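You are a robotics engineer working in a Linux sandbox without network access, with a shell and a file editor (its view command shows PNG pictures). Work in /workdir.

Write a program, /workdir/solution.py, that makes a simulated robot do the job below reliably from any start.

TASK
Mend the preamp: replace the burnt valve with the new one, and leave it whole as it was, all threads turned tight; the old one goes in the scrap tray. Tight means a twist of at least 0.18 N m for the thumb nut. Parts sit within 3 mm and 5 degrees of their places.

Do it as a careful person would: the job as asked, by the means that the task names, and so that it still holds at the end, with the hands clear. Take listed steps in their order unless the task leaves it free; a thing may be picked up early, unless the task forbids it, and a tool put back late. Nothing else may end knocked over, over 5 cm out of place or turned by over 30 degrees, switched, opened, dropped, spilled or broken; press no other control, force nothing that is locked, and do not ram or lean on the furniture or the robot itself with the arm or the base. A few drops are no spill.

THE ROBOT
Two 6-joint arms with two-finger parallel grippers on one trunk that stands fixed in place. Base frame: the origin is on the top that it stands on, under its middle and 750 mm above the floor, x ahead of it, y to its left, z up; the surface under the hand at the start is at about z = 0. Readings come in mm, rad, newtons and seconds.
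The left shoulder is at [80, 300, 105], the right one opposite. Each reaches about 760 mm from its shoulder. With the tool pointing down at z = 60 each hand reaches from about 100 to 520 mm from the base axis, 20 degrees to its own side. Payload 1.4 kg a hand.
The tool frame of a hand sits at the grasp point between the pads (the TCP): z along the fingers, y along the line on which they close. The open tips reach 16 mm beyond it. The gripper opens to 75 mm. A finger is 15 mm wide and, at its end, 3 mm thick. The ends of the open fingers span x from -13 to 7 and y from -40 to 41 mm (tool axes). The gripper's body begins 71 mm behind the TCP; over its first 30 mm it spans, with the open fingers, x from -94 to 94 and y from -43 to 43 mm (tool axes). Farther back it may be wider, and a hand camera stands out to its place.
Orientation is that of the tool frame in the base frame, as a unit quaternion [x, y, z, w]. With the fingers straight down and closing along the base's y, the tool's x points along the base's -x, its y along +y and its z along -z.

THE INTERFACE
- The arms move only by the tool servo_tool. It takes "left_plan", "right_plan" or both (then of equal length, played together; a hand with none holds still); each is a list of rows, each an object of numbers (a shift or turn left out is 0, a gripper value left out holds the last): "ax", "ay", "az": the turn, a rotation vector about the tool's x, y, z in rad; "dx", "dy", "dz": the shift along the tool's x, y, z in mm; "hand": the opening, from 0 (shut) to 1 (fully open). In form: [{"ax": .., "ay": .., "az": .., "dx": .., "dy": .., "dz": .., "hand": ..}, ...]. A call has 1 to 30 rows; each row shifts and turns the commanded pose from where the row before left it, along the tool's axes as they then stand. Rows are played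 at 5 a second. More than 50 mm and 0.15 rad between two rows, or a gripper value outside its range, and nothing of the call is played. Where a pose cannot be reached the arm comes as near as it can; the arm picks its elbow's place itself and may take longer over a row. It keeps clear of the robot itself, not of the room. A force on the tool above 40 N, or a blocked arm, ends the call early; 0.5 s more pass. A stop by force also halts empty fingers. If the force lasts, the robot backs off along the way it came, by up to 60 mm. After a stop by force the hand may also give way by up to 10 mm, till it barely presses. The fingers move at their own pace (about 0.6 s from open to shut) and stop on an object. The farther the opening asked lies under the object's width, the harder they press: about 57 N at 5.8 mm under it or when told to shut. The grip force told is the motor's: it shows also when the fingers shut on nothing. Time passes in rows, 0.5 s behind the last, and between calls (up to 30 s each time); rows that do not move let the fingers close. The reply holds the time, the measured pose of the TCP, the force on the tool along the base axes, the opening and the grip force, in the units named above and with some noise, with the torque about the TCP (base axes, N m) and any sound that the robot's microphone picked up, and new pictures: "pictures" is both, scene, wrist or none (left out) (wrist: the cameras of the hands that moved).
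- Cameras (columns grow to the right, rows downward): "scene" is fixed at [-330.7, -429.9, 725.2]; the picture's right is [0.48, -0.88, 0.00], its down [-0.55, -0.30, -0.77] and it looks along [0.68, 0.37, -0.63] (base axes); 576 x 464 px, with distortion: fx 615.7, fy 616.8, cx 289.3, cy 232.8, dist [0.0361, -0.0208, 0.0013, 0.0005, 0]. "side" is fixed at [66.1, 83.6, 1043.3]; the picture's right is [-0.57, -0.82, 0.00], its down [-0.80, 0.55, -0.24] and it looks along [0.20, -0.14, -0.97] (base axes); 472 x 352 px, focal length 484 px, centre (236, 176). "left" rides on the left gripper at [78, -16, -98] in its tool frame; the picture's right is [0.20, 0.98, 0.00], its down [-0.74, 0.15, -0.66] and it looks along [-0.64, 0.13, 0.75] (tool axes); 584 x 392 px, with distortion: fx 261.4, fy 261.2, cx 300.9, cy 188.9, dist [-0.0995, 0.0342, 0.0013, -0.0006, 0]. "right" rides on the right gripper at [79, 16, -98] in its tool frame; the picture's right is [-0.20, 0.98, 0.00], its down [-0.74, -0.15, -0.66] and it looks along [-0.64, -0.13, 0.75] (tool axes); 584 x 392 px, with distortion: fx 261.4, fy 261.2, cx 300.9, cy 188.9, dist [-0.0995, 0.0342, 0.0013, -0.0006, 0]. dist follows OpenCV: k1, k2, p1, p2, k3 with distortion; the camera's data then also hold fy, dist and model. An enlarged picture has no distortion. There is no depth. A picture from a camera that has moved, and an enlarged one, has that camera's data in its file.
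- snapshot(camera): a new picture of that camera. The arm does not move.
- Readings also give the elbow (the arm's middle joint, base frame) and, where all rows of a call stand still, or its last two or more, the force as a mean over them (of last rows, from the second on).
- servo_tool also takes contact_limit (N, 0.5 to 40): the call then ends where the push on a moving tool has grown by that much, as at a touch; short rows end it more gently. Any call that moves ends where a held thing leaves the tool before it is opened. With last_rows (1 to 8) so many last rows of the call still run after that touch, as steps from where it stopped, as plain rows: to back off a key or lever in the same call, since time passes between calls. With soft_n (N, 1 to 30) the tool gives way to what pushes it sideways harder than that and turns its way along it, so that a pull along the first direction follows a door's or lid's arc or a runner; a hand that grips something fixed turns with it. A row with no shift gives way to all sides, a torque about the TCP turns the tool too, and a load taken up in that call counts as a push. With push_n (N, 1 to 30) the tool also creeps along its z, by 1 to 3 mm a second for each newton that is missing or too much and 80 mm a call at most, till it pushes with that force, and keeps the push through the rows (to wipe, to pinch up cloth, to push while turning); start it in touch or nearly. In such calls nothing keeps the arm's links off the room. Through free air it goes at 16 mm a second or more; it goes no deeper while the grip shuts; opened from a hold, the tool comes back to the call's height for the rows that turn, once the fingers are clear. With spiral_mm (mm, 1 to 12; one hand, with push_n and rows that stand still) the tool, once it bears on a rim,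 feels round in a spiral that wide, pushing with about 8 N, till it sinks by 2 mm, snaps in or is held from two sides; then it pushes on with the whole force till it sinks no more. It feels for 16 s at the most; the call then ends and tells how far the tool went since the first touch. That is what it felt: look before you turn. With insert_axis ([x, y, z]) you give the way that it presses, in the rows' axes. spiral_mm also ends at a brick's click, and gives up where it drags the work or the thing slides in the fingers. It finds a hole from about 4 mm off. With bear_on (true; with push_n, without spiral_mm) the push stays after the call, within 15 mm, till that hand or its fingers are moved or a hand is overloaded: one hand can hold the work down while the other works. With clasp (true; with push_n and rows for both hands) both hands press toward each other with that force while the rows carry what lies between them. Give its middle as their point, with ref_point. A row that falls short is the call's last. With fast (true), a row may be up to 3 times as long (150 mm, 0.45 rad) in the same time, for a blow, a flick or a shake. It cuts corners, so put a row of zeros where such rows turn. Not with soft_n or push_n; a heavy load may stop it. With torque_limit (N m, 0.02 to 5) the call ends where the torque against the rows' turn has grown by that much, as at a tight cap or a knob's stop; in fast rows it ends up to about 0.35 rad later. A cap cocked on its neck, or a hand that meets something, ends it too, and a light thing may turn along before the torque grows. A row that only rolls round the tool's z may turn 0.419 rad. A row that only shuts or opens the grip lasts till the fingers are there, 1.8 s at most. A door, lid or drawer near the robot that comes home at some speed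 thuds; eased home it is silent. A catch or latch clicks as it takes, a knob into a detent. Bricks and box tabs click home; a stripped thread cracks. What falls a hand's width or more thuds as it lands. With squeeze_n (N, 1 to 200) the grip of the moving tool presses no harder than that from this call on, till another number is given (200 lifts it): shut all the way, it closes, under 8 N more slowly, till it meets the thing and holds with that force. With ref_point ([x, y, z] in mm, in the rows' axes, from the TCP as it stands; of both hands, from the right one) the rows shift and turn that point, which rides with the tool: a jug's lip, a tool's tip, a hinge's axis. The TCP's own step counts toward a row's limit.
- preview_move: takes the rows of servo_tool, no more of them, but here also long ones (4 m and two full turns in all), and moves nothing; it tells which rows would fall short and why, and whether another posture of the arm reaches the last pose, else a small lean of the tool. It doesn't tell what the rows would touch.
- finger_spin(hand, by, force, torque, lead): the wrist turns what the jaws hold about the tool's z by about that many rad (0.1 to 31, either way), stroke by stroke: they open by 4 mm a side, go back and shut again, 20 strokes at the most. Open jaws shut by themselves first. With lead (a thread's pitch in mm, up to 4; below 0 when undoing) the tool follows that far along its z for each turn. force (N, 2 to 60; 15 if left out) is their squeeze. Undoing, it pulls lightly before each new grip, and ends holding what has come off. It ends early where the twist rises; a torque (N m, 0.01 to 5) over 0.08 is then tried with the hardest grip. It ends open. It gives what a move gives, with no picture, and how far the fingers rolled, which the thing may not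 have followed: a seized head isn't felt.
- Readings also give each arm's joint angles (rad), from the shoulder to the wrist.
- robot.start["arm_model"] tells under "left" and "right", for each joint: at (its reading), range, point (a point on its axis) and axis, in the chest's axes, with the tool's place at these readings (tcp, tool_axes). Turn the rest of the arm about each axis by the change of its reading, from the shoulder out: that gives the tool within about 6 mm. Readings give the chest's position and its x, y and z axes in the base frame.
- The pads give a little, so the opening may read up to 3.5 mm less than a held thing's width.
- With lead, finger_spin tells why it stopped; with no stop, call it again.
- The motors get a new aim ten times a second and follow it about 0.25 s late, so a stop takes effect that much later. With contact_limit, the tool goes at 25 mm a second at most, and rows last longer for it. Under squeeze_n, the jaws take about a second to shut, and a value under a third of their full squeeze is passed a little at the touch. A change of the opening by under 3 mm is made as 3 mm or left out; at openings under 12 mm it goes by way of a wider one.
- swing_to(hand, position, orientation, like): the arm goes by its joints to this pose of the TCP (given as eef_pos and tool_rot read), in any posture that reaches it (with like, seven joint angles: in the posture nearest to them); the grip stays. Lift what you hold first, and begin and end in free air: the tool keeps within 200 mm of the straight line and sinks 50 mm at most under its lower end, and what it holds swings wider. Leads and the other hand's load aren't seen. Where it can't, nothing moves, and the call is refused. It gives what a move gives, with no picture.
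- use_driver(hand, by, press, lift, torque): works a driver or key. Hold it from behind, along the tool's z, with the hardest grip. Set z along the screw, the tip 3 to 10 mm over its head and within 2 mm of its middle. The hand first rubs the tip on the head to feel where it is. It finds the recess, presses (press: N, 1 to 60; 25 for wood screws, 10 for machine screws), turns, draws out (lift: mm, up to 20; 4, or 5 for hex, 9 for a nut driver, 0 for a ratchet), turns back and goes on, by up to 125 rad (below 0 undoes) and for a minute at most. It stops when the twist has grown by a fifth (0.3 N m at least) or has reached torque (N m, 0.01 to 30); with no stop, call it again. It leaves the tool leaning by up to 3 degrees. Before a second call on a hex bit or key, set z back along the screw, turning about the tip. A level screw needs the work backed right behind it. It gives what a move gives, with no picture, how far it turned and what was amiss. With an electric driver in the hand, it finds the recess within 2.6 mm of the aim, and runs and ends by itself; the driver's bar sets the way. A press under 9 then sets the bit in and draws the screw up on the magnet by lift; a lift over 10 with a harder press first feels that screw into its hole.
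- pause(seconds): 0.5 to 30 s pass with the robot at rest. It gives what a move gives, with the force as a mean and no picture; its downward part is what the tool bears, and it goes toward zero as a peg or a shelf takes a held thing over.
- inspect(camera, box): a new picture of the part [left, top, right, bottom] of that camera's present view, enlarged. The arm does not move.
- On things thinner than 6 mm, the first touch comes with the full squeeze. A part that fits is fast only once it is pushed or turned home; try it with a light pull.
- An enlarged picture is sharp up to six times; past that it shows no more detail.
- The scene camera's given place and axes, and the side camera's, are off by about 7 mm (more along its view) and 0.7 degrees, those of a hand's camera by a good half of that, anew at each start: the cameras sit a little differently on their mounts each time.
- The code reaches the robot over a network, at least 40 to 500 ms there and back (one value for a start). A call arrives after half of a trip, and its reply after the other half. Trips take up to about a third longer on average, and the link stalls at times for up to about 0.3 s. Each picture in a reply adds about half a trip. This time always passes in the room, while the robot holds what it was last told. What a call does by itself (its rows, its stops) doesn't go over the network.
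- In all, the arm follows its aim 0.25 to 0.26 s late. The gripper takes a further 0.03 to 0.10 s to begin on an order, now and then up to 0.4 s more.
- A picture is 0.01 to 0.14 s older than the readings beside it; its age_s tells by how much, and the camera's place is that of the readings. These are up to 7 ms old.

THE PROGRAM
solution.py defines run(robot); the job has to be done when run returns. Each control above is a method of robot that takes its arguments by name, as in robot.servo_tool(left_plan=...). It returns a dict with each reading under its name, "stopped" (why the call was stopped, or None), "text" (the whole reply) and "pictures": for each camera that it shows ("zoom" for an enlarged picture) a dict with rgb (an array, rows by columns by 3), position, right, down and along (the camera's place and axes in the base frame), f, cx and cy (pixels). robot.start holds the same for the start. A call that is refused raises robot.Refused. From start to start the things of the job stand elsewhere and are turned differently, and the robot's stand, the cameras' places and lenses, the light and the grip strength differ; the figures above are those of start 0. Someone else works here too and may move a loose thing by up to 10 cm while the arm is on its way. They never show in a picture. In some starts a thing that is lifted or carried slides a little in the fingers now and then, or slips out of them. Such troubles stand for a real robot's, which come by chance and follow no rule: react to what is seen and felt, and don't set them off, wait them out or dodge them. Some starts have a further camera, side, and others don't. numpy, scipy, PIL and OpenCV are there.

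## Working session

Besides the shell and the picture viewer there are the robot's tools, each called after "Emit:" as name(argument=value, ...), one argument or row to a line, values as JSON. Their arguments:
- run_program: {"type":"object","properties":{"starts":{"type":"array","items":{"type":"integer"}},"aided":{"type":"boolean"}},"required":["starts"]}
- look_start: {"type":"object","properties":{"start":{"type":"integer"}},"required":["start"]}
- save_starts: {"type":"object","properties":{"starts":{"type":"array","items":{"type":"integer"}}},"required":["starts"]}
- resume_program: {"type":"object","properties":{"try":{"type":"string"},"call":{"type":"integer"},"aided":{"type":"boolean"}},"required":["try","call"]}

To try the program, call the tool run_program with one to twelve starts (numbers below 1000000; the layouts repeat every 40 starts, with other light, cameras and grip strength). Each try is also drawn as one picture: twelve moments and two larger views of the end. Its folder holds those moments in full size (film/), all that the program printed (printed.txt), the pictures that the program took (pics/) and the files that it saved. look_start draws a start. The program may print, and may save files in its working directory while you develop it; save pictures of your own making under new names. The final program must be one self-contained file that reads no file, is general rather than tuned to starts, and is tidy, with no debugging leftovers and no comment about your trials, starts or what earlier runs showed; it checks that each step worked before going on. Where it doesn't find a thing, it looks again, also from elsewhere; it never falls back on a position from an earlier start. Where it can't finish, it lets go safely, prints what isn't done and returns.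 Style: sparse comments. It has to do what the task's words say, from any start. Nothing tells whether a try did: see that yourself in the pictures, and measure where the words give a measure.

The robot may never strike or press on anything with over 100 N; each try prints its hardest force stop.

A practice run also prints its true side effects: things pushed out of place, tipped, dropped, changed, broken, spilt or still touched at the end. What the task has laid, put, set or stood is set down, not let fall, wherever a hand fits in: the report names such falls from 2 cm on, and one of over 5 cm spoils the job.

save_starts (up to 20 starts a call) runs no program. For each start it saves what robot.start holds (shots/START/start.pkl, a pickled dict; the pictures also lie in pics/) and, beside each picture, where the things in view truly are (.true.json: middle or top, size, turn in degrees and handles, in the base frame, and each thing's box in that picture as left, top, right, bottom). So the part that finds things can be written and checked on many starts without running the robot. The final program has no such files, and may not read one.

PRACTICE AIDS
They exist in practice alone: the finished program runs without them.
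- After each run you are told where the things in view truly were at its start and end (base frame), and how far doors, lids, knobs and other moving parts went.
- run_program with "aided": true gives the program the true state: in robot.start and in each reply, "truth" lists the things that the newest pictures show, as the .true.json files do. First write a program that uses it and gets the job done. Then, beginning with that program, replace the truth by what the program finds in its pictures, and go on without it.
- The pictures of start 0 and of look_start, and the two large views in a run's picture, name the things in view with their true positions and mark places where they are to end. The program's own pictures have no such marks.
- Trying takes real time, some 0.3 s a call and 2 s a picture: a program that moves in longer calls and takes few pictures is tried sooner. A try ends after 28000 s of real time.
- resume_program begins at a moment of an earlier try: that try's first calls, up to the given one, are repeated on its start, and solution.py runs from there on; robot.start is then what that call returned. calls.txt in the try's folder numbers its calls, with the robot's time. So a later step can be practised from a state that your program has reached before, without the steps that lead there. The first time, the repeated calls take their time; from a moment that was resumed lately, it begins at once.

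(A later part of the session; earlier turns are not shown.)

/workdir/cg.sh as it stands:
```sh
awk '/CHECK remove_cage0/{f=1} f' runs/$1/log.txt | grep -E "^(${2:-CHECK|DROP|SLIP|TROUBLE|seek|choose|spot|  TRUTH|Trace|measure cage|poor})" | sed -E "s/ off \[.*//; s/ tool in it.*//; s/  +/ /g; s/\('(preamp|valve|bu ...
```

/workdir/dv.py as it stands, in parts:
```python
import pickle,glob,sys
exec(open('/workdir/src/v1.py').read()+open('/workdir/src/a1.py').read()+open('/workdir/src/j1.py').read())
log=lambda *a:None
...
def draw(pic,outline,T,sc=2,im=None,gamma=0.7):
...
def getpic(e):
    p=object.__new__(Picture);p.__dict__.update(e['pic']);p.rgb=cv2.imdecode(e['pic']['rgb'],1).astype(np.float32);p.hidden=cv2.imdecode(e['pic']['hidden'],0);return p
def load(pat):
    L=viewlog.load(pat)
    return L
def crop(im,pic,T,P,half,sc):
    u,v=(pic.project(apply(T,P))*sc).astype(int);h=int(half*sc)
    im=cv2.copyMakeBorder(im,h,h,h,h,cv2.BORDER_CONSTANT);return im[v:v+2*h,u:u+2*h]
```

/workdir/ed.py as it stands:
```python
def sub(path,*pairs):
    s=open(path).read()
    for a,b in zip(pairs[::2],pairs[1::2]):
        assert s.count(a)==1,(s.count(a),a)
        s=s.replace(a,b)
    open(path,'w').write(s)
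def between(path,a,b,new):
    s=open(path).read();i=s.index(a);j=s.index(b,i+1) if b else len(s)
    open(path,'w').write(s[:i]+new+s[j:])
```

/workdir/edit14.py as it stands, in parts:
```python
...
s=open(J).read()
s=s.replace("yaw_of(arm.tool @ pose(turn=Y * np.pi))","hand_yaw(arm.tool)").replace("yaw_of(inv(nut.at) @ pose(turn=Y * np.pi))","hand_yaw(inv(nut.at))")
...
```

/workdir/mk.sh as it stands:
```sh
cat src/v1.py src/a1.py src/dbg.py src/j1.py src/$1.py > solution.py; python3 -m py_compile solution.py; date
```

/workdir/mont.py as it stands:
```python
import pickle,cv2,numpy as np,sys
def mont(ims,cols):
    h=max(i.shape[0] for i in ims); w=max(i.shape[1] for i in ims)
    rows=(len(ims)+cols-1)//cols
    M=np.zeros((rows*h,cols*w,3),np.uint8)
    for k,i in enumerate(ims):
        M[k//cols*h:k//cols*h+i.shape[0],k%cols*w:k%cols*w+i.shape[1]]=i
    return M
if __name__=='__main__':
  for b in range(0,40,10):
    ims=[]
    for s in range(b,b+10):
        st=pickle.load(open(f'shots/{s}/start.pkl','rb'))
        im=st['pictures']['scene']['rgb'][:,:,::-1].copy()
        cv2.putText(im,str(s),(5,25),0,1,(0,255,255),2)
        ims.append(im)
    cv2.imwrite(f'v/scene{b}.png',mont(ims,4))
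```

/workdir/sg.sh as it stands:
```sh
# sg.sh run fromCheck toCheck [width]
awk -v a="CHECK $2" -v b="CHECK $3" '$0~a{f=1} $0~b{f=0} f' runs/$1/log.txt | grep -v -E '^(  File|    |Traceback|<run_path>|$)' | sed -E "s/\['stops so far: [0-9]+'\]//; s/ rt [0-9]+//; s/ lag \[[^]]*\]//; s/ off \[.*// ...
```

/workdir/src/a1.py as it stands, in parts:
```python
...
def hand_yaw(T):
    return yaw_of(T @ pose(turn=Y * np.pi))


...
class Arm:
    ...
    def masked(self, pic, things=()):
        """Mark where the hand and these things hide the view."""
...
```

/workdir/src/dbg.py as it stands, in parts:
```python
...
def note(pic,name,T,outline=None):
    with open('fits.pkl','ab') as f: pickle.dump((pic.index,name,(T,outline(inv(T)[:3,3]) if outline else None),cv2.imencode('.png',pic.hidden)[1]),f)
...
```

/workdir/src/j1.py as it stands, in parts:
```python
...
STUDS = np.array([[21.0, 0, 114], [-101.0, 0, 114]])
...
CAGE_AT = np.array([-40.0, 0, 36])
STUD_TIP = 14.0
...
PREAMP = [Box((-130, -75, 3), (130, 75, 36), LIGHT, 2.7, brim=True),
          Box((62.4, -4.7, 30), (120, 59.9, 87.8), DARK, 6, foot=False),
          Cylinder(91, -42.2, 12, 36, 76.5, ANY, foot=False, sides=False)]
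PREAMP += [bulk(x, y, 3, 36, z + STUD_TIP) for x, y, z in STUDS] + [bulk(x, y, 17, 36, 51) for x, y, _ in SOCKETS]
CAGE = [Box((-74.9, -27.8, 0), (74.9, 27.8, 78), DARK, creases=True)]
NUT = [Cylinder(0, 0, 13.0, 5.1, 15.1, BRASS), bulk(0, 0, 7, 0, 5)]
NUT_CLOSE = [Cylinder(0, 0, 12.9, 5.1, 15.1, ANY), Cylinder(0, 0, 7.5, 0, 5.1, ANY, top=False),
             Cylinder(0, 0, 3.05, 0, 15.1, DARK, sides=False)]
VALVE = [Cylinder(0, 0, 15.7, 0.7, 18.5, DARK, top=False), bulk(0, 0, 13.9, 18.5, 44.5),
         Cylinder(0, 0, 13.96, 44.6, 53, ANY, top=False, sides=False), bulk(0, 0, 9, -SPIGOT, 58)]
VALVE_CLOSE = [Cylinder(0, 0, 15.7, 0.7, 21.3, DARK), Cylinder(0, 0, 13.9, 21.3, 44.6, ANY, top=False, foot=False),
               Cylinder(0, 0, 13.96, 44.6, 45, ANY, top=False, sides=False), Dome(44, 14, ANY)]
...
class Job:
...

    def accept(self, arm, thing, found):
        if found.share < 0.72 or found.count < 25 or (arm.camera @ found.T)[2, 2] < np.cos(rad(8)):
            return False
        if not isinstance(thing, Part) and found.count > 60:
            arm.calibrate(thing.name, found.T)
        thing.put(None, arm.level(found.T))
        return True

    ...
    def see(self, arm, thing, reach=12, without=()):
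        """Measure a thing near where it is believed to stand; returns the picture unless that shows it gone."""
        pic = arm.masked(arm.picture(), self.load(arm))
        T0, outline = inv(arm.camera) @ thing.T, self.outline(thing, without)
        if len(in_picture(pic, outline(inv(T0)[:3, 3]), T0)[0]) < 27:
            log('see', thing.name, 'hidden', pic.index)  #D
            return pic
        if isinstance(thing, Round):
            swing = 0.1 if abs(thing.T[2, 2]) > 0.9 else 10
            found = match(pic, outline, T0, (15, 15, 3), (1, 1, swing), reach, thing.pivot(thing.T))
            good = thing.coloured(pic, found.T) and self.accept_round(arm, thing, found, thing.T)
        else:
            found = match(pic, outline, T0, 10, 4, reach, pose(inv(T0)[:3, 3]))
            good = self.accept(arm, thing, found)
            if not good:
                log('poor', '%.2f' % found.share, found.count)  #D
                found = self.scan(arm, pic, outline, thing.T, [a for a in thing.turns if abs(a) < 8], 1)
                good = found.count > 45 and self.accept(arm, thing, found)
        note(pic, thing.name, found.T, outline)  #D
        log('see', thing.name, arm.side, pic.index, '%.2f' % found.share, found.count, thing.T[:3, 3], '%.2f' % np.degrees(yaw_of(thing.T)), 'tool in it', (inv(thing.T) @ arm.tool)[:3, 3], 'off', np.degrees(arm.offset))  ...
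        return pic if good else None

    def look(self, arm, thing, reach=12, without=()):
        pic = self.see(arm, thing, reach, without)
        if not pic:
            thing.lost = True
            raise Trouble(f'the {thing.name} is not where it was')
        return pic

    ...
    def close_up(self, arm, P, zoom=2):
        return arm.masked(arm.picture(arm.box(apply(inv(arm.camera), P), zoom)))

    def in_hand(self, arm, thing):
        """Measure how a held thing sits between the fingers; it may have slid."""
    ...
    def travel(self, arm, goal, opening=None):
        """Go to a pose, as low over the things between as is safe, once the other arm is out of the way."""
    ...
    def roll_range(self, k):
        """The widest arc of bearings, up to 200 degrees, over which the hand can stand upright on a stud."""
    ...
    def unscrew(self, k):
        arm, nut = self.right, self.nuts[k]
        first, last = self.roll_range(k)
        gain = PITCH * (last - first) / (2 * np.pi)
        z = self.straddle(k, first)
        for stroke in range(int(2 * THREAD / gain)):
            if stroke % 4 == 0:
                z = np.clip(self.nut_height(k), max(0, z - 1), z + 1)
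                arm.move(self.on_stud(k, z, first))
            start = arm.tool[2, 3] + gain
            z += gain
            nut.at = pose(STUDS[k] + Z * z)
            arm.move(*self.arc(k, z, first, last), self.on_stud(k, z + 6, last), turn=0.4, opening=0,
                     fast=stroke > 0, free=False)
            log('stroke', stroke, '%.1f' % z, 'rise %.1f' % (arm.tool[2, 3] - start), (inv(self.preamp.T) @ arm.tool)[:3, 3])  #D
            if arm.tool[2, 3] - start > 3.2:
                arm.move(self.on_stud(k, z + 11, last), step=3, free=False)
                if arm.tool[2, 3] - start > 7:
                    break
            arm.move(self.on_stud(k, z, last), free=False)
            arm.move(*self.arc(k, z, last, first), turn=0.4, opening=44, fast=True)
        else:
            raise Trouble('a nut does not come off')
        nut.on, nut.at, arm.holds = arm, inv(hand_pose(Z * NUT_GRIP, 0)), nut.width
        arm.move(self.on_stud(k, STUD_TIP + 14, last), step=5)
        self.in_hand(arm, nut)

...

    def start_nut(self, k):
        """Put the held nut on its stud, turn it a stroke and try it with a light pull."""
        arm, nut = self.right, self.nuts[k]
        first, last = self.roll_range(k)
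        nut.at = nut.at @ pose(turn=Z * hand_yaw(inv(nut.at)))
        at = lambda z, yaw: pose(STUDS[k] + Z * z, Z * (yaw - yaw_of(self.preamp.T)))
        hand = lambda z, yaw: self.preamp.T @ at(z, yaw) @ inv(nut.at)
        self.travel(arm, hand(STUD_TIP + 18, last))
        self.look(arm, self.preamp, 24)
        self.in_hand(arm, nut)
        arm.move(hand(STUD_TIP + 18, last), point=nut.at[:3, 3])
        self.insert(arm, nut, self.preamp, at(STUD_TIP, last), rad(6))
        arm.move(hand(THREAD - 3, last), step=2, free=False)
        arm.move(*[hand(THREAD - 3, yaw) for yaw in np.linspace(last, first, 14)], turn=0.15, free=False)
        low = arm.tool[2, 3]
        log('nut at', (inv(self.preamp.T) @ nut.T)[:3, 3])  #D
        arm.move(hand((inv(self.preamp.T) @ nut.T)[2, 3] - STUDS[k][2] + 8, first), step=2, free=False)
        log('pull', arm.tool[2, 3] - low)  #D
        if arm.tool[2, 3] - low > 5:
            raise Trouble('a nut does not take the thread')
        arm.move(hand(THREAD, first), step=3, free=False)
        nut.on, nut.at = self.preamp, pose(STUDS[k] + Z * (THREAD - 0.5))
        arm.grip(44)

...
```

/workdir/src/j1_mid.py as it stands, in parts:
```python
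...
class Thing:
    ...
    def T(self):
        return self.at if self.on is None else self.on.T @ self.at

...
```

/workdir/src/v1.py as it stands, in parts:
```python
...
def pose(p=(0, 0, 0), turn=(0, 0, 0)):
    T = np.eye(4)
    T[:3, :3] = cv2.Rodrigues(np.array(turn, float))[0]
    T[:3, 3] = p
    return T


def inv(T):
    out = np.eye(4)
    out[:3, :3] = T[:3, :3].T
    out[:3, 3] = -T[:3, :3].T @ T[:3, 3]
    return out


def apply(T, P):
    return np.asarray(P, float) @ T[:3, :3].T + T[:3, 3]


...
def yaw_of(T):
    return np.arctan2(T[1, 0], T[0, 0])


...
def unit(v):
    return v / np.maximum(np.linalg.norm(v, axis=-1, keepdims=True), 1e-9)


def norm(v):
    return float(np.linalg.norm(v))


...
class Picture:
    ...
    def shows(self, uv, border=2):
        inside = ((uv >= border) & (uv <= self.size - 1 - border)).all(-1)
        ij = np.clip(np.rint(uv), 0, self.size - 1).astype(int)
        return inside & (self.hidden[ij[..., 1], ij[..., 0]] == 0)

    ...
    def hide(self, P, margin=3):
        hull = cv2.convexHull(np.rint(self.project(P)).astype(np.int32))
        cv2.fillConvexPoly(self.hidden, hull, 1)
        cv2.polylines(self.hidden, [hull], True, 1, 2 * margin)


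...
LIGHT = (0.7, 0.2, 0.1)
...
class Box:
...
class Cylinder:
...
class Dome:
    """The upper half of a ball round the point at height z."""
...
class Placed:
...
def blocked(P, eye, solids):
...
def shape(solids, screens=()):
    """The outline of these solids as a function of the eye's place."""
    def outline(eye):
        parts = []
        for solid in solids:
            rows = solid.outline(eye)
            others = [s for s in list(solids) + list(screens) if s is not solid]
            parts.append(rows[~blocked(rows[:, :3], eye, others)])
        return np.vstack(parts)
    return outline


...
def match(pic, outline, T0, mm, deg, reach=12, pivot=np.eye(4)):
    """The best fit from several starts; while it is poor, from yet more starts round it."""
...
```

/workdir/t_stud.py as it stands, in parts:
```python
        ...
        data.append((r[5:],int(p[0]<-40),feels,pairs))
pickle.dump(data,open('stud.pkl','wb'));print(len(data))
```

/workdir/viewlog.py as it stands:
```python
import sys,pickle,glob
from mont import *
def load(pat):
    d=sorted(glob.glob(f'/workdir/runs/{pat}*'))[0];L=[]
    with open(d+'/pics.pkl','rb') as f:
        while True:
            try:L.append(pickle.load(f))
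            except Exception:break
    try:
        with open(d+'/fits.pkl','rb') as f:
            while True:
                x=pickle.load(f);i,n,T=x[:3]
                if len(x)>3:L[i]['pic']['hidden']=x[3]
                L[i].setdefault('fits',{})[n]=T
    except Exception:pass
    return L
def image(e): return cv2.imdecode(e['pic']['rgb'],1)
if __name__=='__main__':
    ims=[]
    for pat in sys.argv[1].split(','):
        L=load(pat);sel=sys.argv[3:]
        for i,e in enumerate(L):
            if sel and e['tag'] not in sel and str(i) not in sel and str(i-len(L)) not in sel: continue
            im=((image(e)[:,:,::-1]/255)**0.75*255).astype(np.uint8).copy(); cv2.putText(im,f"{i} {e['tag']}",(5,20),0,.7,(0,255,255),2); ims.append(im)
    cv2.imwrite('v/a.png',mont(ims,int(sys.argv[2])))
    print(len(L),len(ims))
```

View /workdir/v/a.png

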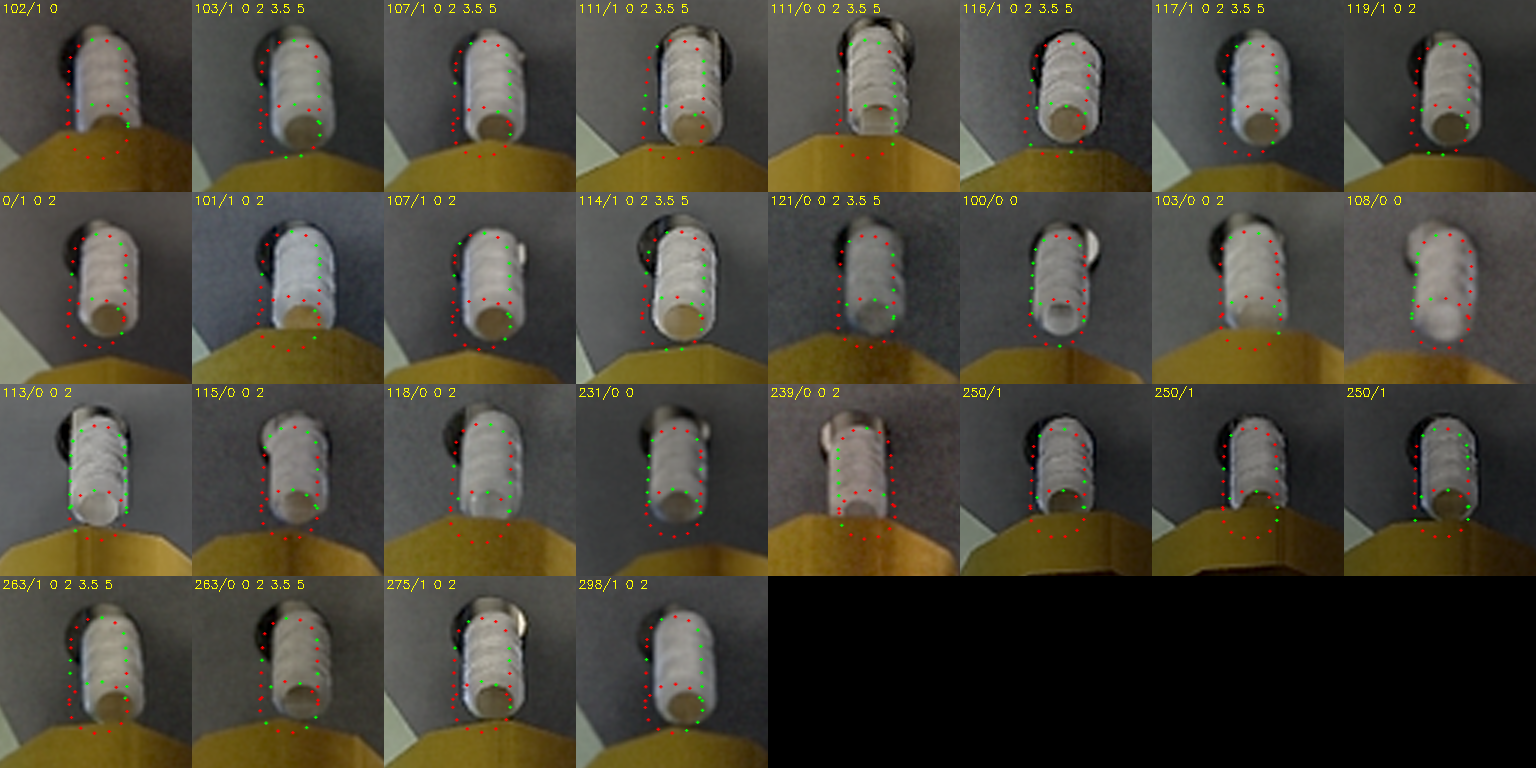

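```bash
cd /workdir && cat > t_stud2.py <<'EOF'
from dv import *
data=pickle.load(open('stud.pkl','rb'));ims=[];res=[]
STUD=[Cylinder(0,0,3,1,13,LIGHT,foot=False)]
for n,(r,k,feels,pairs) in enumerate(data):
    T,p,(Tn,rows),_=pairs[0];pic=getpic({'pic':p})
    pic.hide(apply(Tn,rows[:,:3]))
    S=T@pose(STUDS[k]);sc=3
    f=match(pic,shape(STUD),S,(2,2,0.2),0.1,16)
    d=(inv(S)@f.T)[:3,3];eye=unit(inv(S)[:3,3]*(1,1,0));side=np.cross(Z,eye)
    res.append((k,d[0],d[1],d@side,d@eye,f.share,f.count,len(feels)))
    if n%2==1 or f.share<.6:
        im=draw(pic,shape(STUD),f.T,sc)
        im=crop(im,pic,S,Z*7,32,sc).copy();cv2.putText(im,f"{r[9:]}/{k} {f.share:.2f} {d@side:.1f} {d@eye:.1f}",(2,12),0,.4,(0,255,255),1);ims.append(im)
res=np.array(res)
for k in (0,1):
    a=res[res[:,0]==k];print(k,len(a),'mean',a.mean(0),'sd',a.std(0),'min',a.min(0))
for n in (1,2,3,4):
    a=res[np.minimum(res[:,7],4)==n];print('feels',n,len(a),a[:,3].round(1),a[:,4].round(1))
cv2.imwrite('v/a.png',mont(ims[:40],8))
EOF
python3 t_stud2.py
```

```text
0 24 mean [ 0.    1.61  0.38 -0.75  1.47  0.88 16.25  3.75] sd [0.   0.69 0.85 0.45 0.99 0.06 1.48 3.86] min [ 0.    0.02 -1.55 -1.28 -0.95  0.75 14.    1.  ]
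1 32 mean [ 1.    1.52  0.59 -0.95  1.34  0.81 14.19  2.59] sd [0.   1.   1.35 0.58 1.57 0.18 3.3  2.89] min [ 1.   -0.65 -1.2  -1.69 -0.68  0.    0.    0.  ]
feels 1 13 [-0.8 -1.1 -0.6 -1.  -1.  -1.3 -0.4 -0.1 -0.2 -0.3 -0.8 -0.4 -1. ] [ 1.8  0.4  1.4  1.   2.5  2.6  0.9 -0.5  4.3  0.6  3.8  1.1  1.9]
feels 2 20 [-0.5 -1.1 -0.8 -1.1 -1.2 -1.4 -1.3 -1.  -0.6 -0.7 -0.1 -0.9 -1.  -1.3 -1.   1.7  0.9 -1.1 -1.3 -0.9] [ 1.2  1.6  1.3  0.5  0.8  2.8  0.4  1.3  3.1  0.8  1.4  3.7 -0.7  3.9  3.   1.4  3.   4.5  0.3  1.2]
feels 3 1 [-0.9] [0.3]
feels 4 15 [-1.2 -1.  -1.3 -1.7 -1.1 -1.1 -1.1 -0.7 -1.3 -1.1 -0.8 -1.5 -1.4 -1.3 -1.2] [-0.   1.3  0.7  0.2  1.7  2.   1.4  1.7  0.5  0.4  1.1  0.7  3.  -1.   2.9]
```

View /workdir/v/a.png

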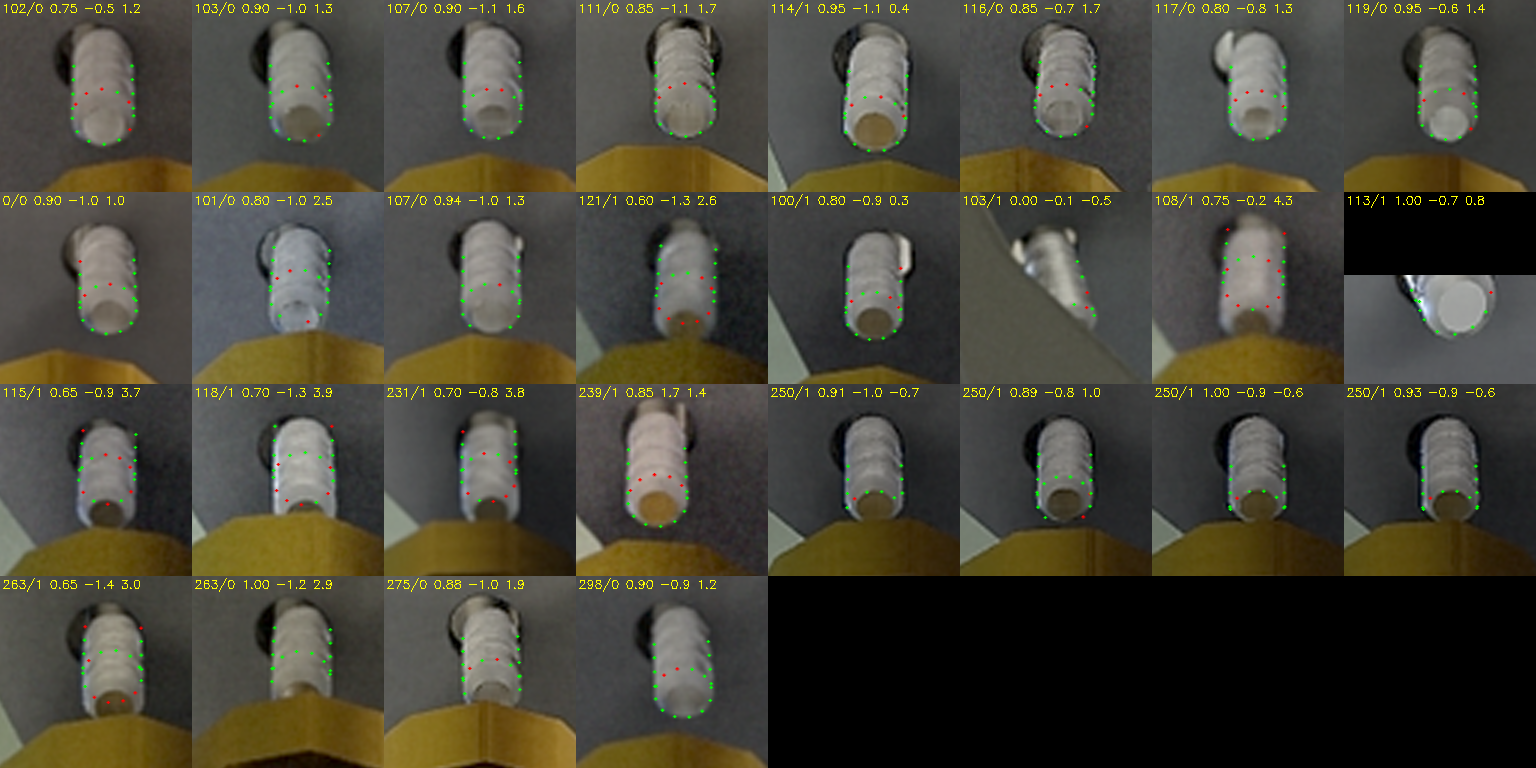

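```bash
cd /workdir && sed -i 's/^STUD=.*/STUD=[Cylinder(0,0,3,4,12.2,LIGHT,top=False,foot=False),Dome(12.2,3,LIGHT)]/; s/(2,2,0.2),0.1,16/(1.5,1.5,0.1),0.1,16/' t_stud2.py && python3 t_stud2.py
```

```text
0 24 mean [ 0.    0.85 -0.02 -0.55  0.64  0.68  7.    3.75] sd [0.   0.61 0.24 0.45 0.51 0.44 4.64 3.86] min [ 0.    0.   -0.52 -1.27  0.    0.    0.    1.  ]
1 32 mean [ 1.    0.6  -0.07 -0.55  0.24  0.54  5.12  2.59] sd [0.   0.61 0.45 0.68 0.34 0.48 4.66 2.89] min [ 1.   -0.69 -0.69 -1.48 -0.11  0.    0.    0.  ]
feels 1 13 [ 0.  -1.  -0.6 -1.   0.  -1.2 -0.4  0.   0.  -0.3  0.  -0.4  0. ] [ 0.   0.3  1.2  0.9  0.  -0.1  0.9  0.   0.   0.6  0.   0.8  0. ]
feels 2 20 [-0.5 -1.1 -0.8 -1.1 -1.2  0.  -1.1 -1.   0.  -0.7 -0.1 -0.9 -1.   0.   0.   1.7  0.  -1.2 -1.  -0.9] [ 1.   1.5  1.2  0.4  0.8  0.   0.4  0.6  0.   0.7  0.7 -0.1  1.   0.   0.   1.3  0.   0.6  0.3  1. ]
feels 3 1 [-0.9] [0.3]
feels 4 15 [-1.1 -1.1 -1.3  0.  -1.1  0.  -1.2 -0.7 -1.2 -1.1 -0.9 -1.5  0.  -1.3  0. ] [ 0.1  0.7 -0.1  0.   1.1  0.   0.7  1.5  0.5  0.3  0.1  0.   0.   0.4  0. ]
```

View /workdir/v/a.png

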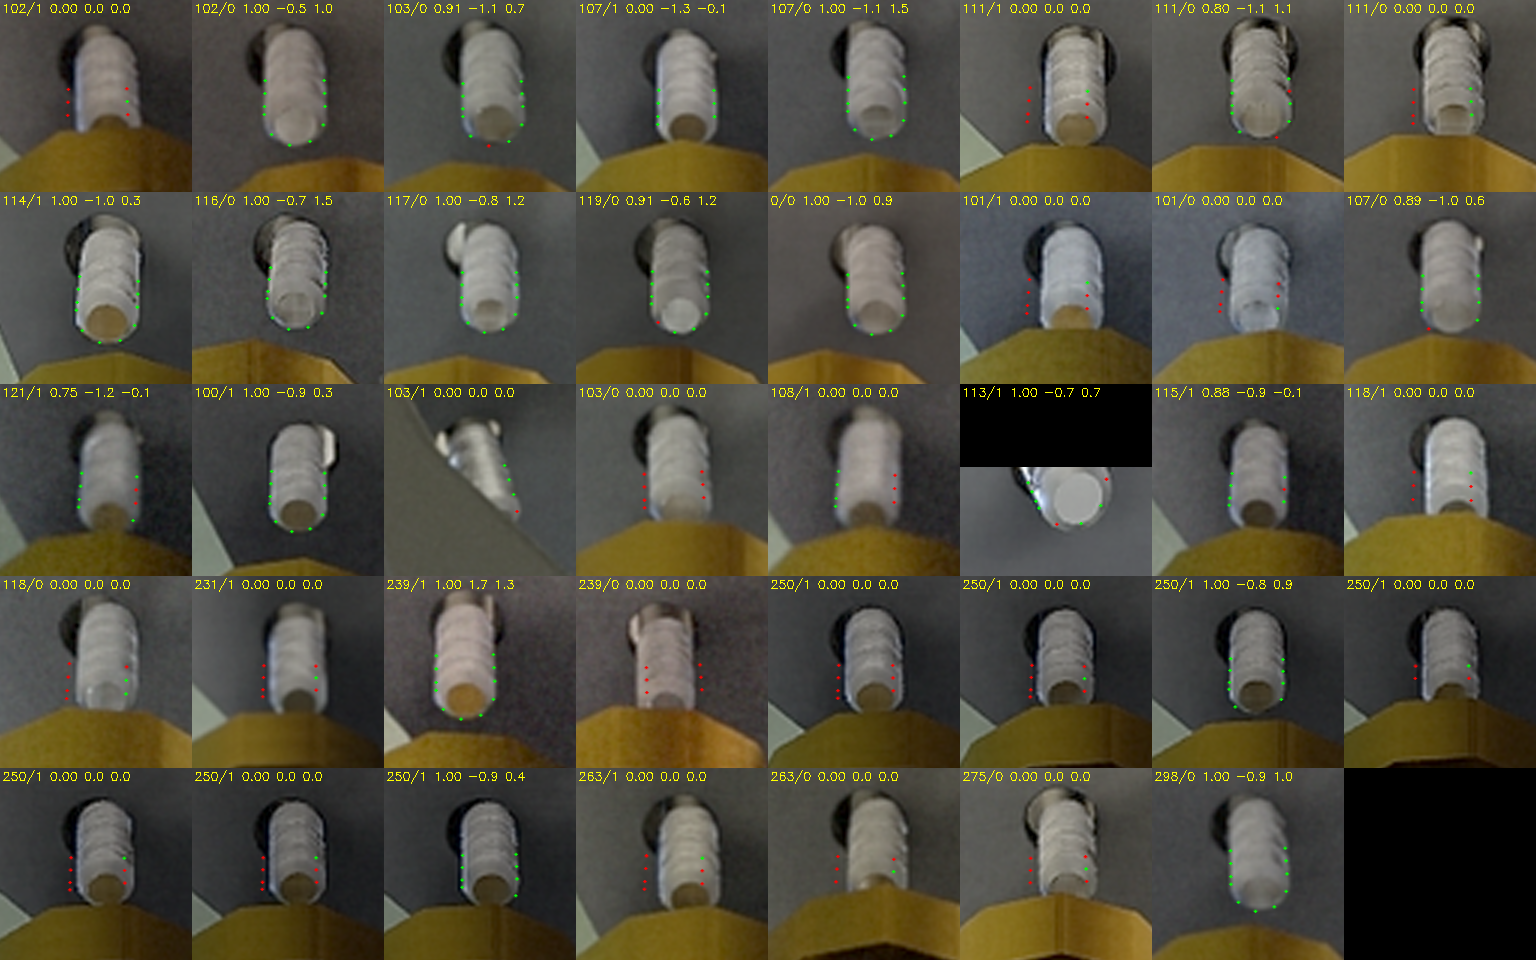

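```bash
cd /workdir && grep -n -B6 "stopped on its way" runs/031_start263/log.txt | sed -E "s/ rt [0-9]+//; s/  +/ /g" | cut -c1-330; grep -c . runs/031_start263/log.txt; grep -B3 -A3 "thumb nut is not where" runs/031_start231/log.txt | cut -c1-200
```

```text
514-spot thumb nut [255. 90.] 153.42319704798413 gap 31.016051963442383
515-travel right [246. 95. 51.21] height 51 gap 27
516- 295 right=28 t 639.5 [245.5 94.4 47.2] F [0. 4.8 0.1] T [-0.03 -0.04 -0.04] w 25.3 54.1 lag [ 0.4 -0.7 0.2 0.1 0.2 -0.1] 
517-miss 4.1
518-in hand thumb nut 84 10 0.94 32 [ 5.66 2.47 -1.5 ] axis [36.6 0.93]
519- 297 right=3 t 640.9 [245. 94. 42.2] F [0. 0. 0.5] T [-0.01 0.03 -0.02] w 25.3 54.2 lag [ 0.3 1.7 1.9 -2.7 0.9 0.5] ['right hand out of reach, approached as far as the arm can: row 1 (row 1: the arm would meet the other arm; short by 3.0 mm and 0.0 rad)']
520:TROUBLE Trouble('the right arm is stopped on its way')
--
546- 313 right=13 t 682.1 [213.2 109.5 77.3] F [ 0.2 -1.5 -0.8] T [0.02 0.02 0.01] w 44.1 0.0 lag [ 0. 1.4 0.6 -0.7 -0. 0.3] 
547-miss 11.6
548-see thumb nut right 89 0.97 63 [222.08 104.44 17.79] 161.37 tool in it [-59.54 -1.91 10.05] off [ 0. 0.06 1. 1.78 0.93 -1.19]
549- 315 right=1 t 683.5 [207.5 106.5 72.1] F [ 0.1 -2.7 -0.7] T [ 0.02 -0.01 0.02] w 44.1 0.0 lag [ 0.1 0.8 1.1 -0.9 -0.7 0.2] 
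550-miss 5.1
551- 316 right=7 t 685.6 [210. 110.8 37.5] F [-0.3 -0.3 0.6] T [ 0.01 0. -0.01] w 44.1 0.1 lag [-0.2 1.4 2.5 -2.3 -0.7 -0.2] ["right hand out of reach, approached as far as the arm can: row 7 (row 7: the arm would meet the robot's body; short by 7.0 mm and 0.0 rad)"]
552:TROUBLE Trouble('the right arm is stopped on its way')
1346
  348 right=16 t 699.8 rt 993 [  88.7 -121.6   54.4] F [-0.1  0.2  1.3] T [-0.02 -0.03  0.  ] w 44.4 0.2 lag [ 0.   0.5  0.5 -0.4  0.   0. ]  
miss 1.6
see thumb nut right 94 0.03 2 [  89.95 -120.9     3.06] 20.72 tool in it [-1.42 -0.2  51.3 ] off [-0.    0.42 -0.08 -1.28  1.09  1.74]
TROUBLE Trouble('the thumb nut is not where it was')
  350 right=1 t 701.4 rt 996 [  88.5 -122.7   53.3] F [-0.4  0.2  0.5] T [ 0.   -0.02  0.  ] w 44.4 0.1 lag [ 0.1  0.5  0.3 -0.3  0.   0.2]  
  351 right=1 squee=200 t 702.4 rt 997 [  88.3 -122.6   53.3] F [ 0.5  0.5 -0.1] T [-0.02  0.    0.02] w 62.3 0.0 lag [-0.   0.5  0.3 -0.3 -0.   0.2]  
  352 right=13 t 705.6 rt 1000 [  88.9 -122.1  155.9] F [ 0.1 -1.2 -0.5] T [0.02 0.   0.  ] w 62.3 0.1 lag [ 0.1  0.5 -0.7  0.6 -0.   0.3]  
```

```bash
cd /workdir && grep -E "^(spot|see thumb|identify|  TRUTH|TROUBLE|CHECK)" runs/031_start231/log.txt | sed -E "s/\('(scrap tray|valve holder|valve|new valve|burnt valve)'[^)]*\),? ?//g; s/ tool in it.*//" | cut -c1-220; ls runs/031_start231; cat runs/031_start231/printed.txt | head
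```

```text
CHECK start call 0
CHECK nut0 call 11
spot thumb nut [  90. -120.] 20.57379399219695 gap 35.00577863524329
see thumb nut right 13 1.00 64 [  89.95 -120.9     3.06] 20.72
CHECK nut1 call 64
spot thumb nut [150.  30.] 74.7654447936286 gap 34.779855633028504
see thumb nut right 21 0.98 63 [149.4   27.33   3.73] 74.92
CHECK cage call 116
spot cage [210.  90.] 98.98020688274136 gap 30.94185099929211
CHECK open call 137
CHECK laid call 163
CHECK plugged call 203
CHECK caged call 239
see thumb nut right 69 0.89 57 [147.47  32.08   3.28] 74.92
see thumb nut right 70 0.86 55 [146.05  30.3    3.45] 74.92
TROUBLE Trouble('the preamp is not where it was')
  TRUTH [('preamp', [259.0, -146.0, 64.0], -76.0, 0), ('valve cage', [250.0, -107.0, 75.0], -76.0, 0), ('thumb nut', [231.0, -46.0, 161.0], -41.0, 0), ('thumb nut', [86.0, -122.0, 8.0], -163.0, 0), ]
CHECK tight1 call 347
see thumb nut right 94 0.03 2 [  89.95 -120.9     3.06] 20.72
TROUBLE Trouble('the thumb nut is not where it was')
  TRUTH [('preamp', [259.0, -145.0, 64.0], -76.0, 0), ('valve cage', [250.0, -107.0, 75.0], -76.0, 0), ('thumb nut', [235.0, -47.0, 121.0], -70.0, 0), ('thumb nut', [2.0, -116.0, 8.0], -163.0, 0), ]
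identify thumb nut 96 0.89 62 [  11.23 -116.95   15.88] tilt 0 next 0.60/52
see thumb nut right 97 0.98 57 [   4.22 -117.02    5.69] -0.00
see thumb nut right 98 1.00 54 [   3.96 -116.14    5.26] -0.00
spot thumb nut [255.  60.] 151.57603992248693 gap 33.3063972598335
see thumb nut right 101 1.00 56 [258.12  64.33   7.44] 151.53
identify thumb nut 103 0.95 71 [262.78  61.5   15.82] tilt 0 next 0.59/60
  TRUTH [('preamp', [259.0, -145.0, 64.0], -76.0, 0), ('valve cage', [250.0, -107.0, 75.0], -76.0, 0), ('thumb nut', [235.0, -47.0, 121.0], -70.0, 0), ('thumb nut', [255.0, 65.0, 8.0], -13.0, 0), ]
see thumb nut right 104 0.82 53 [259.72  65.31   1.4 ] -0.00
see thumb nut right 105 0.74 48 [256.97  66.62   1.07] -0.00
CHECK tight0 call 473
calls.jsonl
calls.txt
ck_cage.pkl
ck_caged.pkl
ck_laid.pkl
ck_nut0.pkl
ck_nut1.pkl
ck_open.pkl
ck_plugged.pkl
ck_start.pkl
ck_tight0.pkl
ck_tight1.pkl
film
film.png
fits.pkl
log.txt
pics
pics.pkl
printed.txt
solution.py
The preamp is mended.
```

```bash
cd /workdir && for f in v1 a1 j1; do cp src/$f.py src/${f}_030.py; done; cat > edit16.py <<'EOF'
from ed import sub
sub('src/v1.py','''    """The outline of these solids as a function of the eye's place."""
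    def outline(eye):
        parts = []
        for solid in solids:
            rows = solid.outline(eye)
            others = [s for s in list(solids) + list(screens) if s is not solid]
            parts.append(rows[~blocked(rows[:, :3], eye, others)])
''','''    """The outline of these solids as a function of the eye's place, without edges that are all but hidden."""
    def outline(eye):
        parts, eyes = [], eye + 3 * np.array([X, -X, Y, -Y])
        for solid in solids:
            rows = solid.outline(eye)
            others = [s for s in list(solids) + list(screens) if s is not solid]
            parts.append(rows[~blocked(*np.broadcast_arrays(rows[:, None, :3], eyes), others).any(1)])
''')
sub('src/j1.py','''CAGE = [Box((-74.9''','''STUD = [Cylinder(0, 0, 3, 2, 12.2, LIGHT, top=False, foot=False), Dome(12.2, 3, LIGHT)]
CAGE = [Box((-74.9''')
sub('src/j1.py','''    def accept(self, arm, thing, found):
        if found.share < 0.72 or''','''    def accept(self, arm, thing, found, least=0.72):
        if found.share < least or''')
sub('src/j1.py','''good = found.count > 45 and self.accept(arm, thing, found)''','''good = found.count > 45 and self.accept(arm, thing, found, max(0.6, 0.72 - 0.06 * self.troubles))''')
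sub('src/j1.py','''    def start_nut(self, k):''','''    def bare_stud(self, k):
        """Where a stud stands in the preamp's frame, measured on the stud itself if it shows."""
        arm, T = self.right, self.preamp.T @ pose(STUDS[k])
        pic = arm.masked(self.close_up(arm, T[:3, 3]), self.load(arm))
        found = match(pic, shape(STUD), inv(arm.camera) @ T, (1.5, 1.5, 0.1), 0.1, 16)
        shift = (inv(T) @ arm.camera @ found.T)[:3, 3]
        note(pic, 'stud', found.T, shape(STUD))  #D
        log('stud', pic.index, '%.2f' % found.share, found.count, shift)  #D
        return STUDS[k] + shift * (found.share > 0.75 and found.count > 9 and norm(shift) < 4)

    def start_nut(self, k):''')
sub('src/j1.py','''        first, last = self.roll_range(k)
        nut.at = nut.at @ pose(turn=Z * hand_yaw(inv(nut.at)))
        at = lambda z, yaw: pose(STUDS[k] + Z * z, Z * (yaw - yaw_of(self.preamp.T)))
        hand = lambda z, yaw: self.preamp.T @ at(z, yaw) @ inv(nut.at)
        self.travel(arm, hand(STUD_TIP + 18, last))
        self.look(arm, self.preamp, 24)
        self.in_hand(arm, nut)
''','''        first, last = self.roll_range(k)
        stud, last = STUDS[k], last - (last - first) * 0.1 * (self.troubles % 3)
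        nut.at = nut.at @ pose(turn=Z * hand_yaw(inv(nut.at)))
        at = lambda z, yaw: pose(stud + Z * z, Z * (yaw - yaw_of(self.preamp.T)))
        hand = lambda z, yaw: self.preamp.T @ at(z, yaw) @ inv(nut.at)
        self.travel(arm, hand(STUD_TIP + 28, last))
        self.look(arm, self.preamp, 24)
        self.in_hand(arm, nut)
        stud = self.bare_stud(k)
''')
EOF
python3 edit16.py && sh mk.sh e7 && cat > t_sh.py <<'EOF'
from dv import *
import time
def old(solids,screens=()):
    def outline(eye):
        return np.vstack([(r:=s.outline(eye))[~blocked(r[:,:3],eye,[o for o in list(solids)+list(screens) if o is not s])] for s in solids])
    return outline
rng=np.random.default_rng(0)
for n,S in dict(NUT=NUT,NC=NUT_CLOSE,V=VALVE,VC=VALVE_CLOSE,P=PREAMP+[Placed(CAGE[0],pose(CAGE_AT))]).items():
    a=[];t=[0,0]
    for _ in range(200):
        e=unit(rng.normal(size=3))*rng.uniform(130,260)
        if n=='P': e[2]=abs(e[2])+140
        t0=time.time();x=len(old(S)(e));t1=time.time();y=len(shape(S)(e));t[0]+=t1-t0;t[1]+=time.time()-t1;a.append((x,y))
    a=np.array(a);print(n,a.mean(0),(a[:,0]-a[:,1]).max(),np.round(t,2))
EOF
python3 t_sh.py; timeout 500 python3 fake.py 0 2>&1 | tail -3
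```

```text
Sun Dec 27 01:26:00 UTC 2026
NUT [62.27 62.19] 2 [0.06 0.07]
NC [89.92 89.83] 2 [0.12 0.15]
V [63.62 63.35] 2 [0.13 0.15]
VC [131.85 131.38] 4 [0.17 0.22]
P [415.73 413.72] 39 [0.59 0.82]
choose 0 [0.]
The preamp is mended.
cpu 23 s, robot 560 s
```

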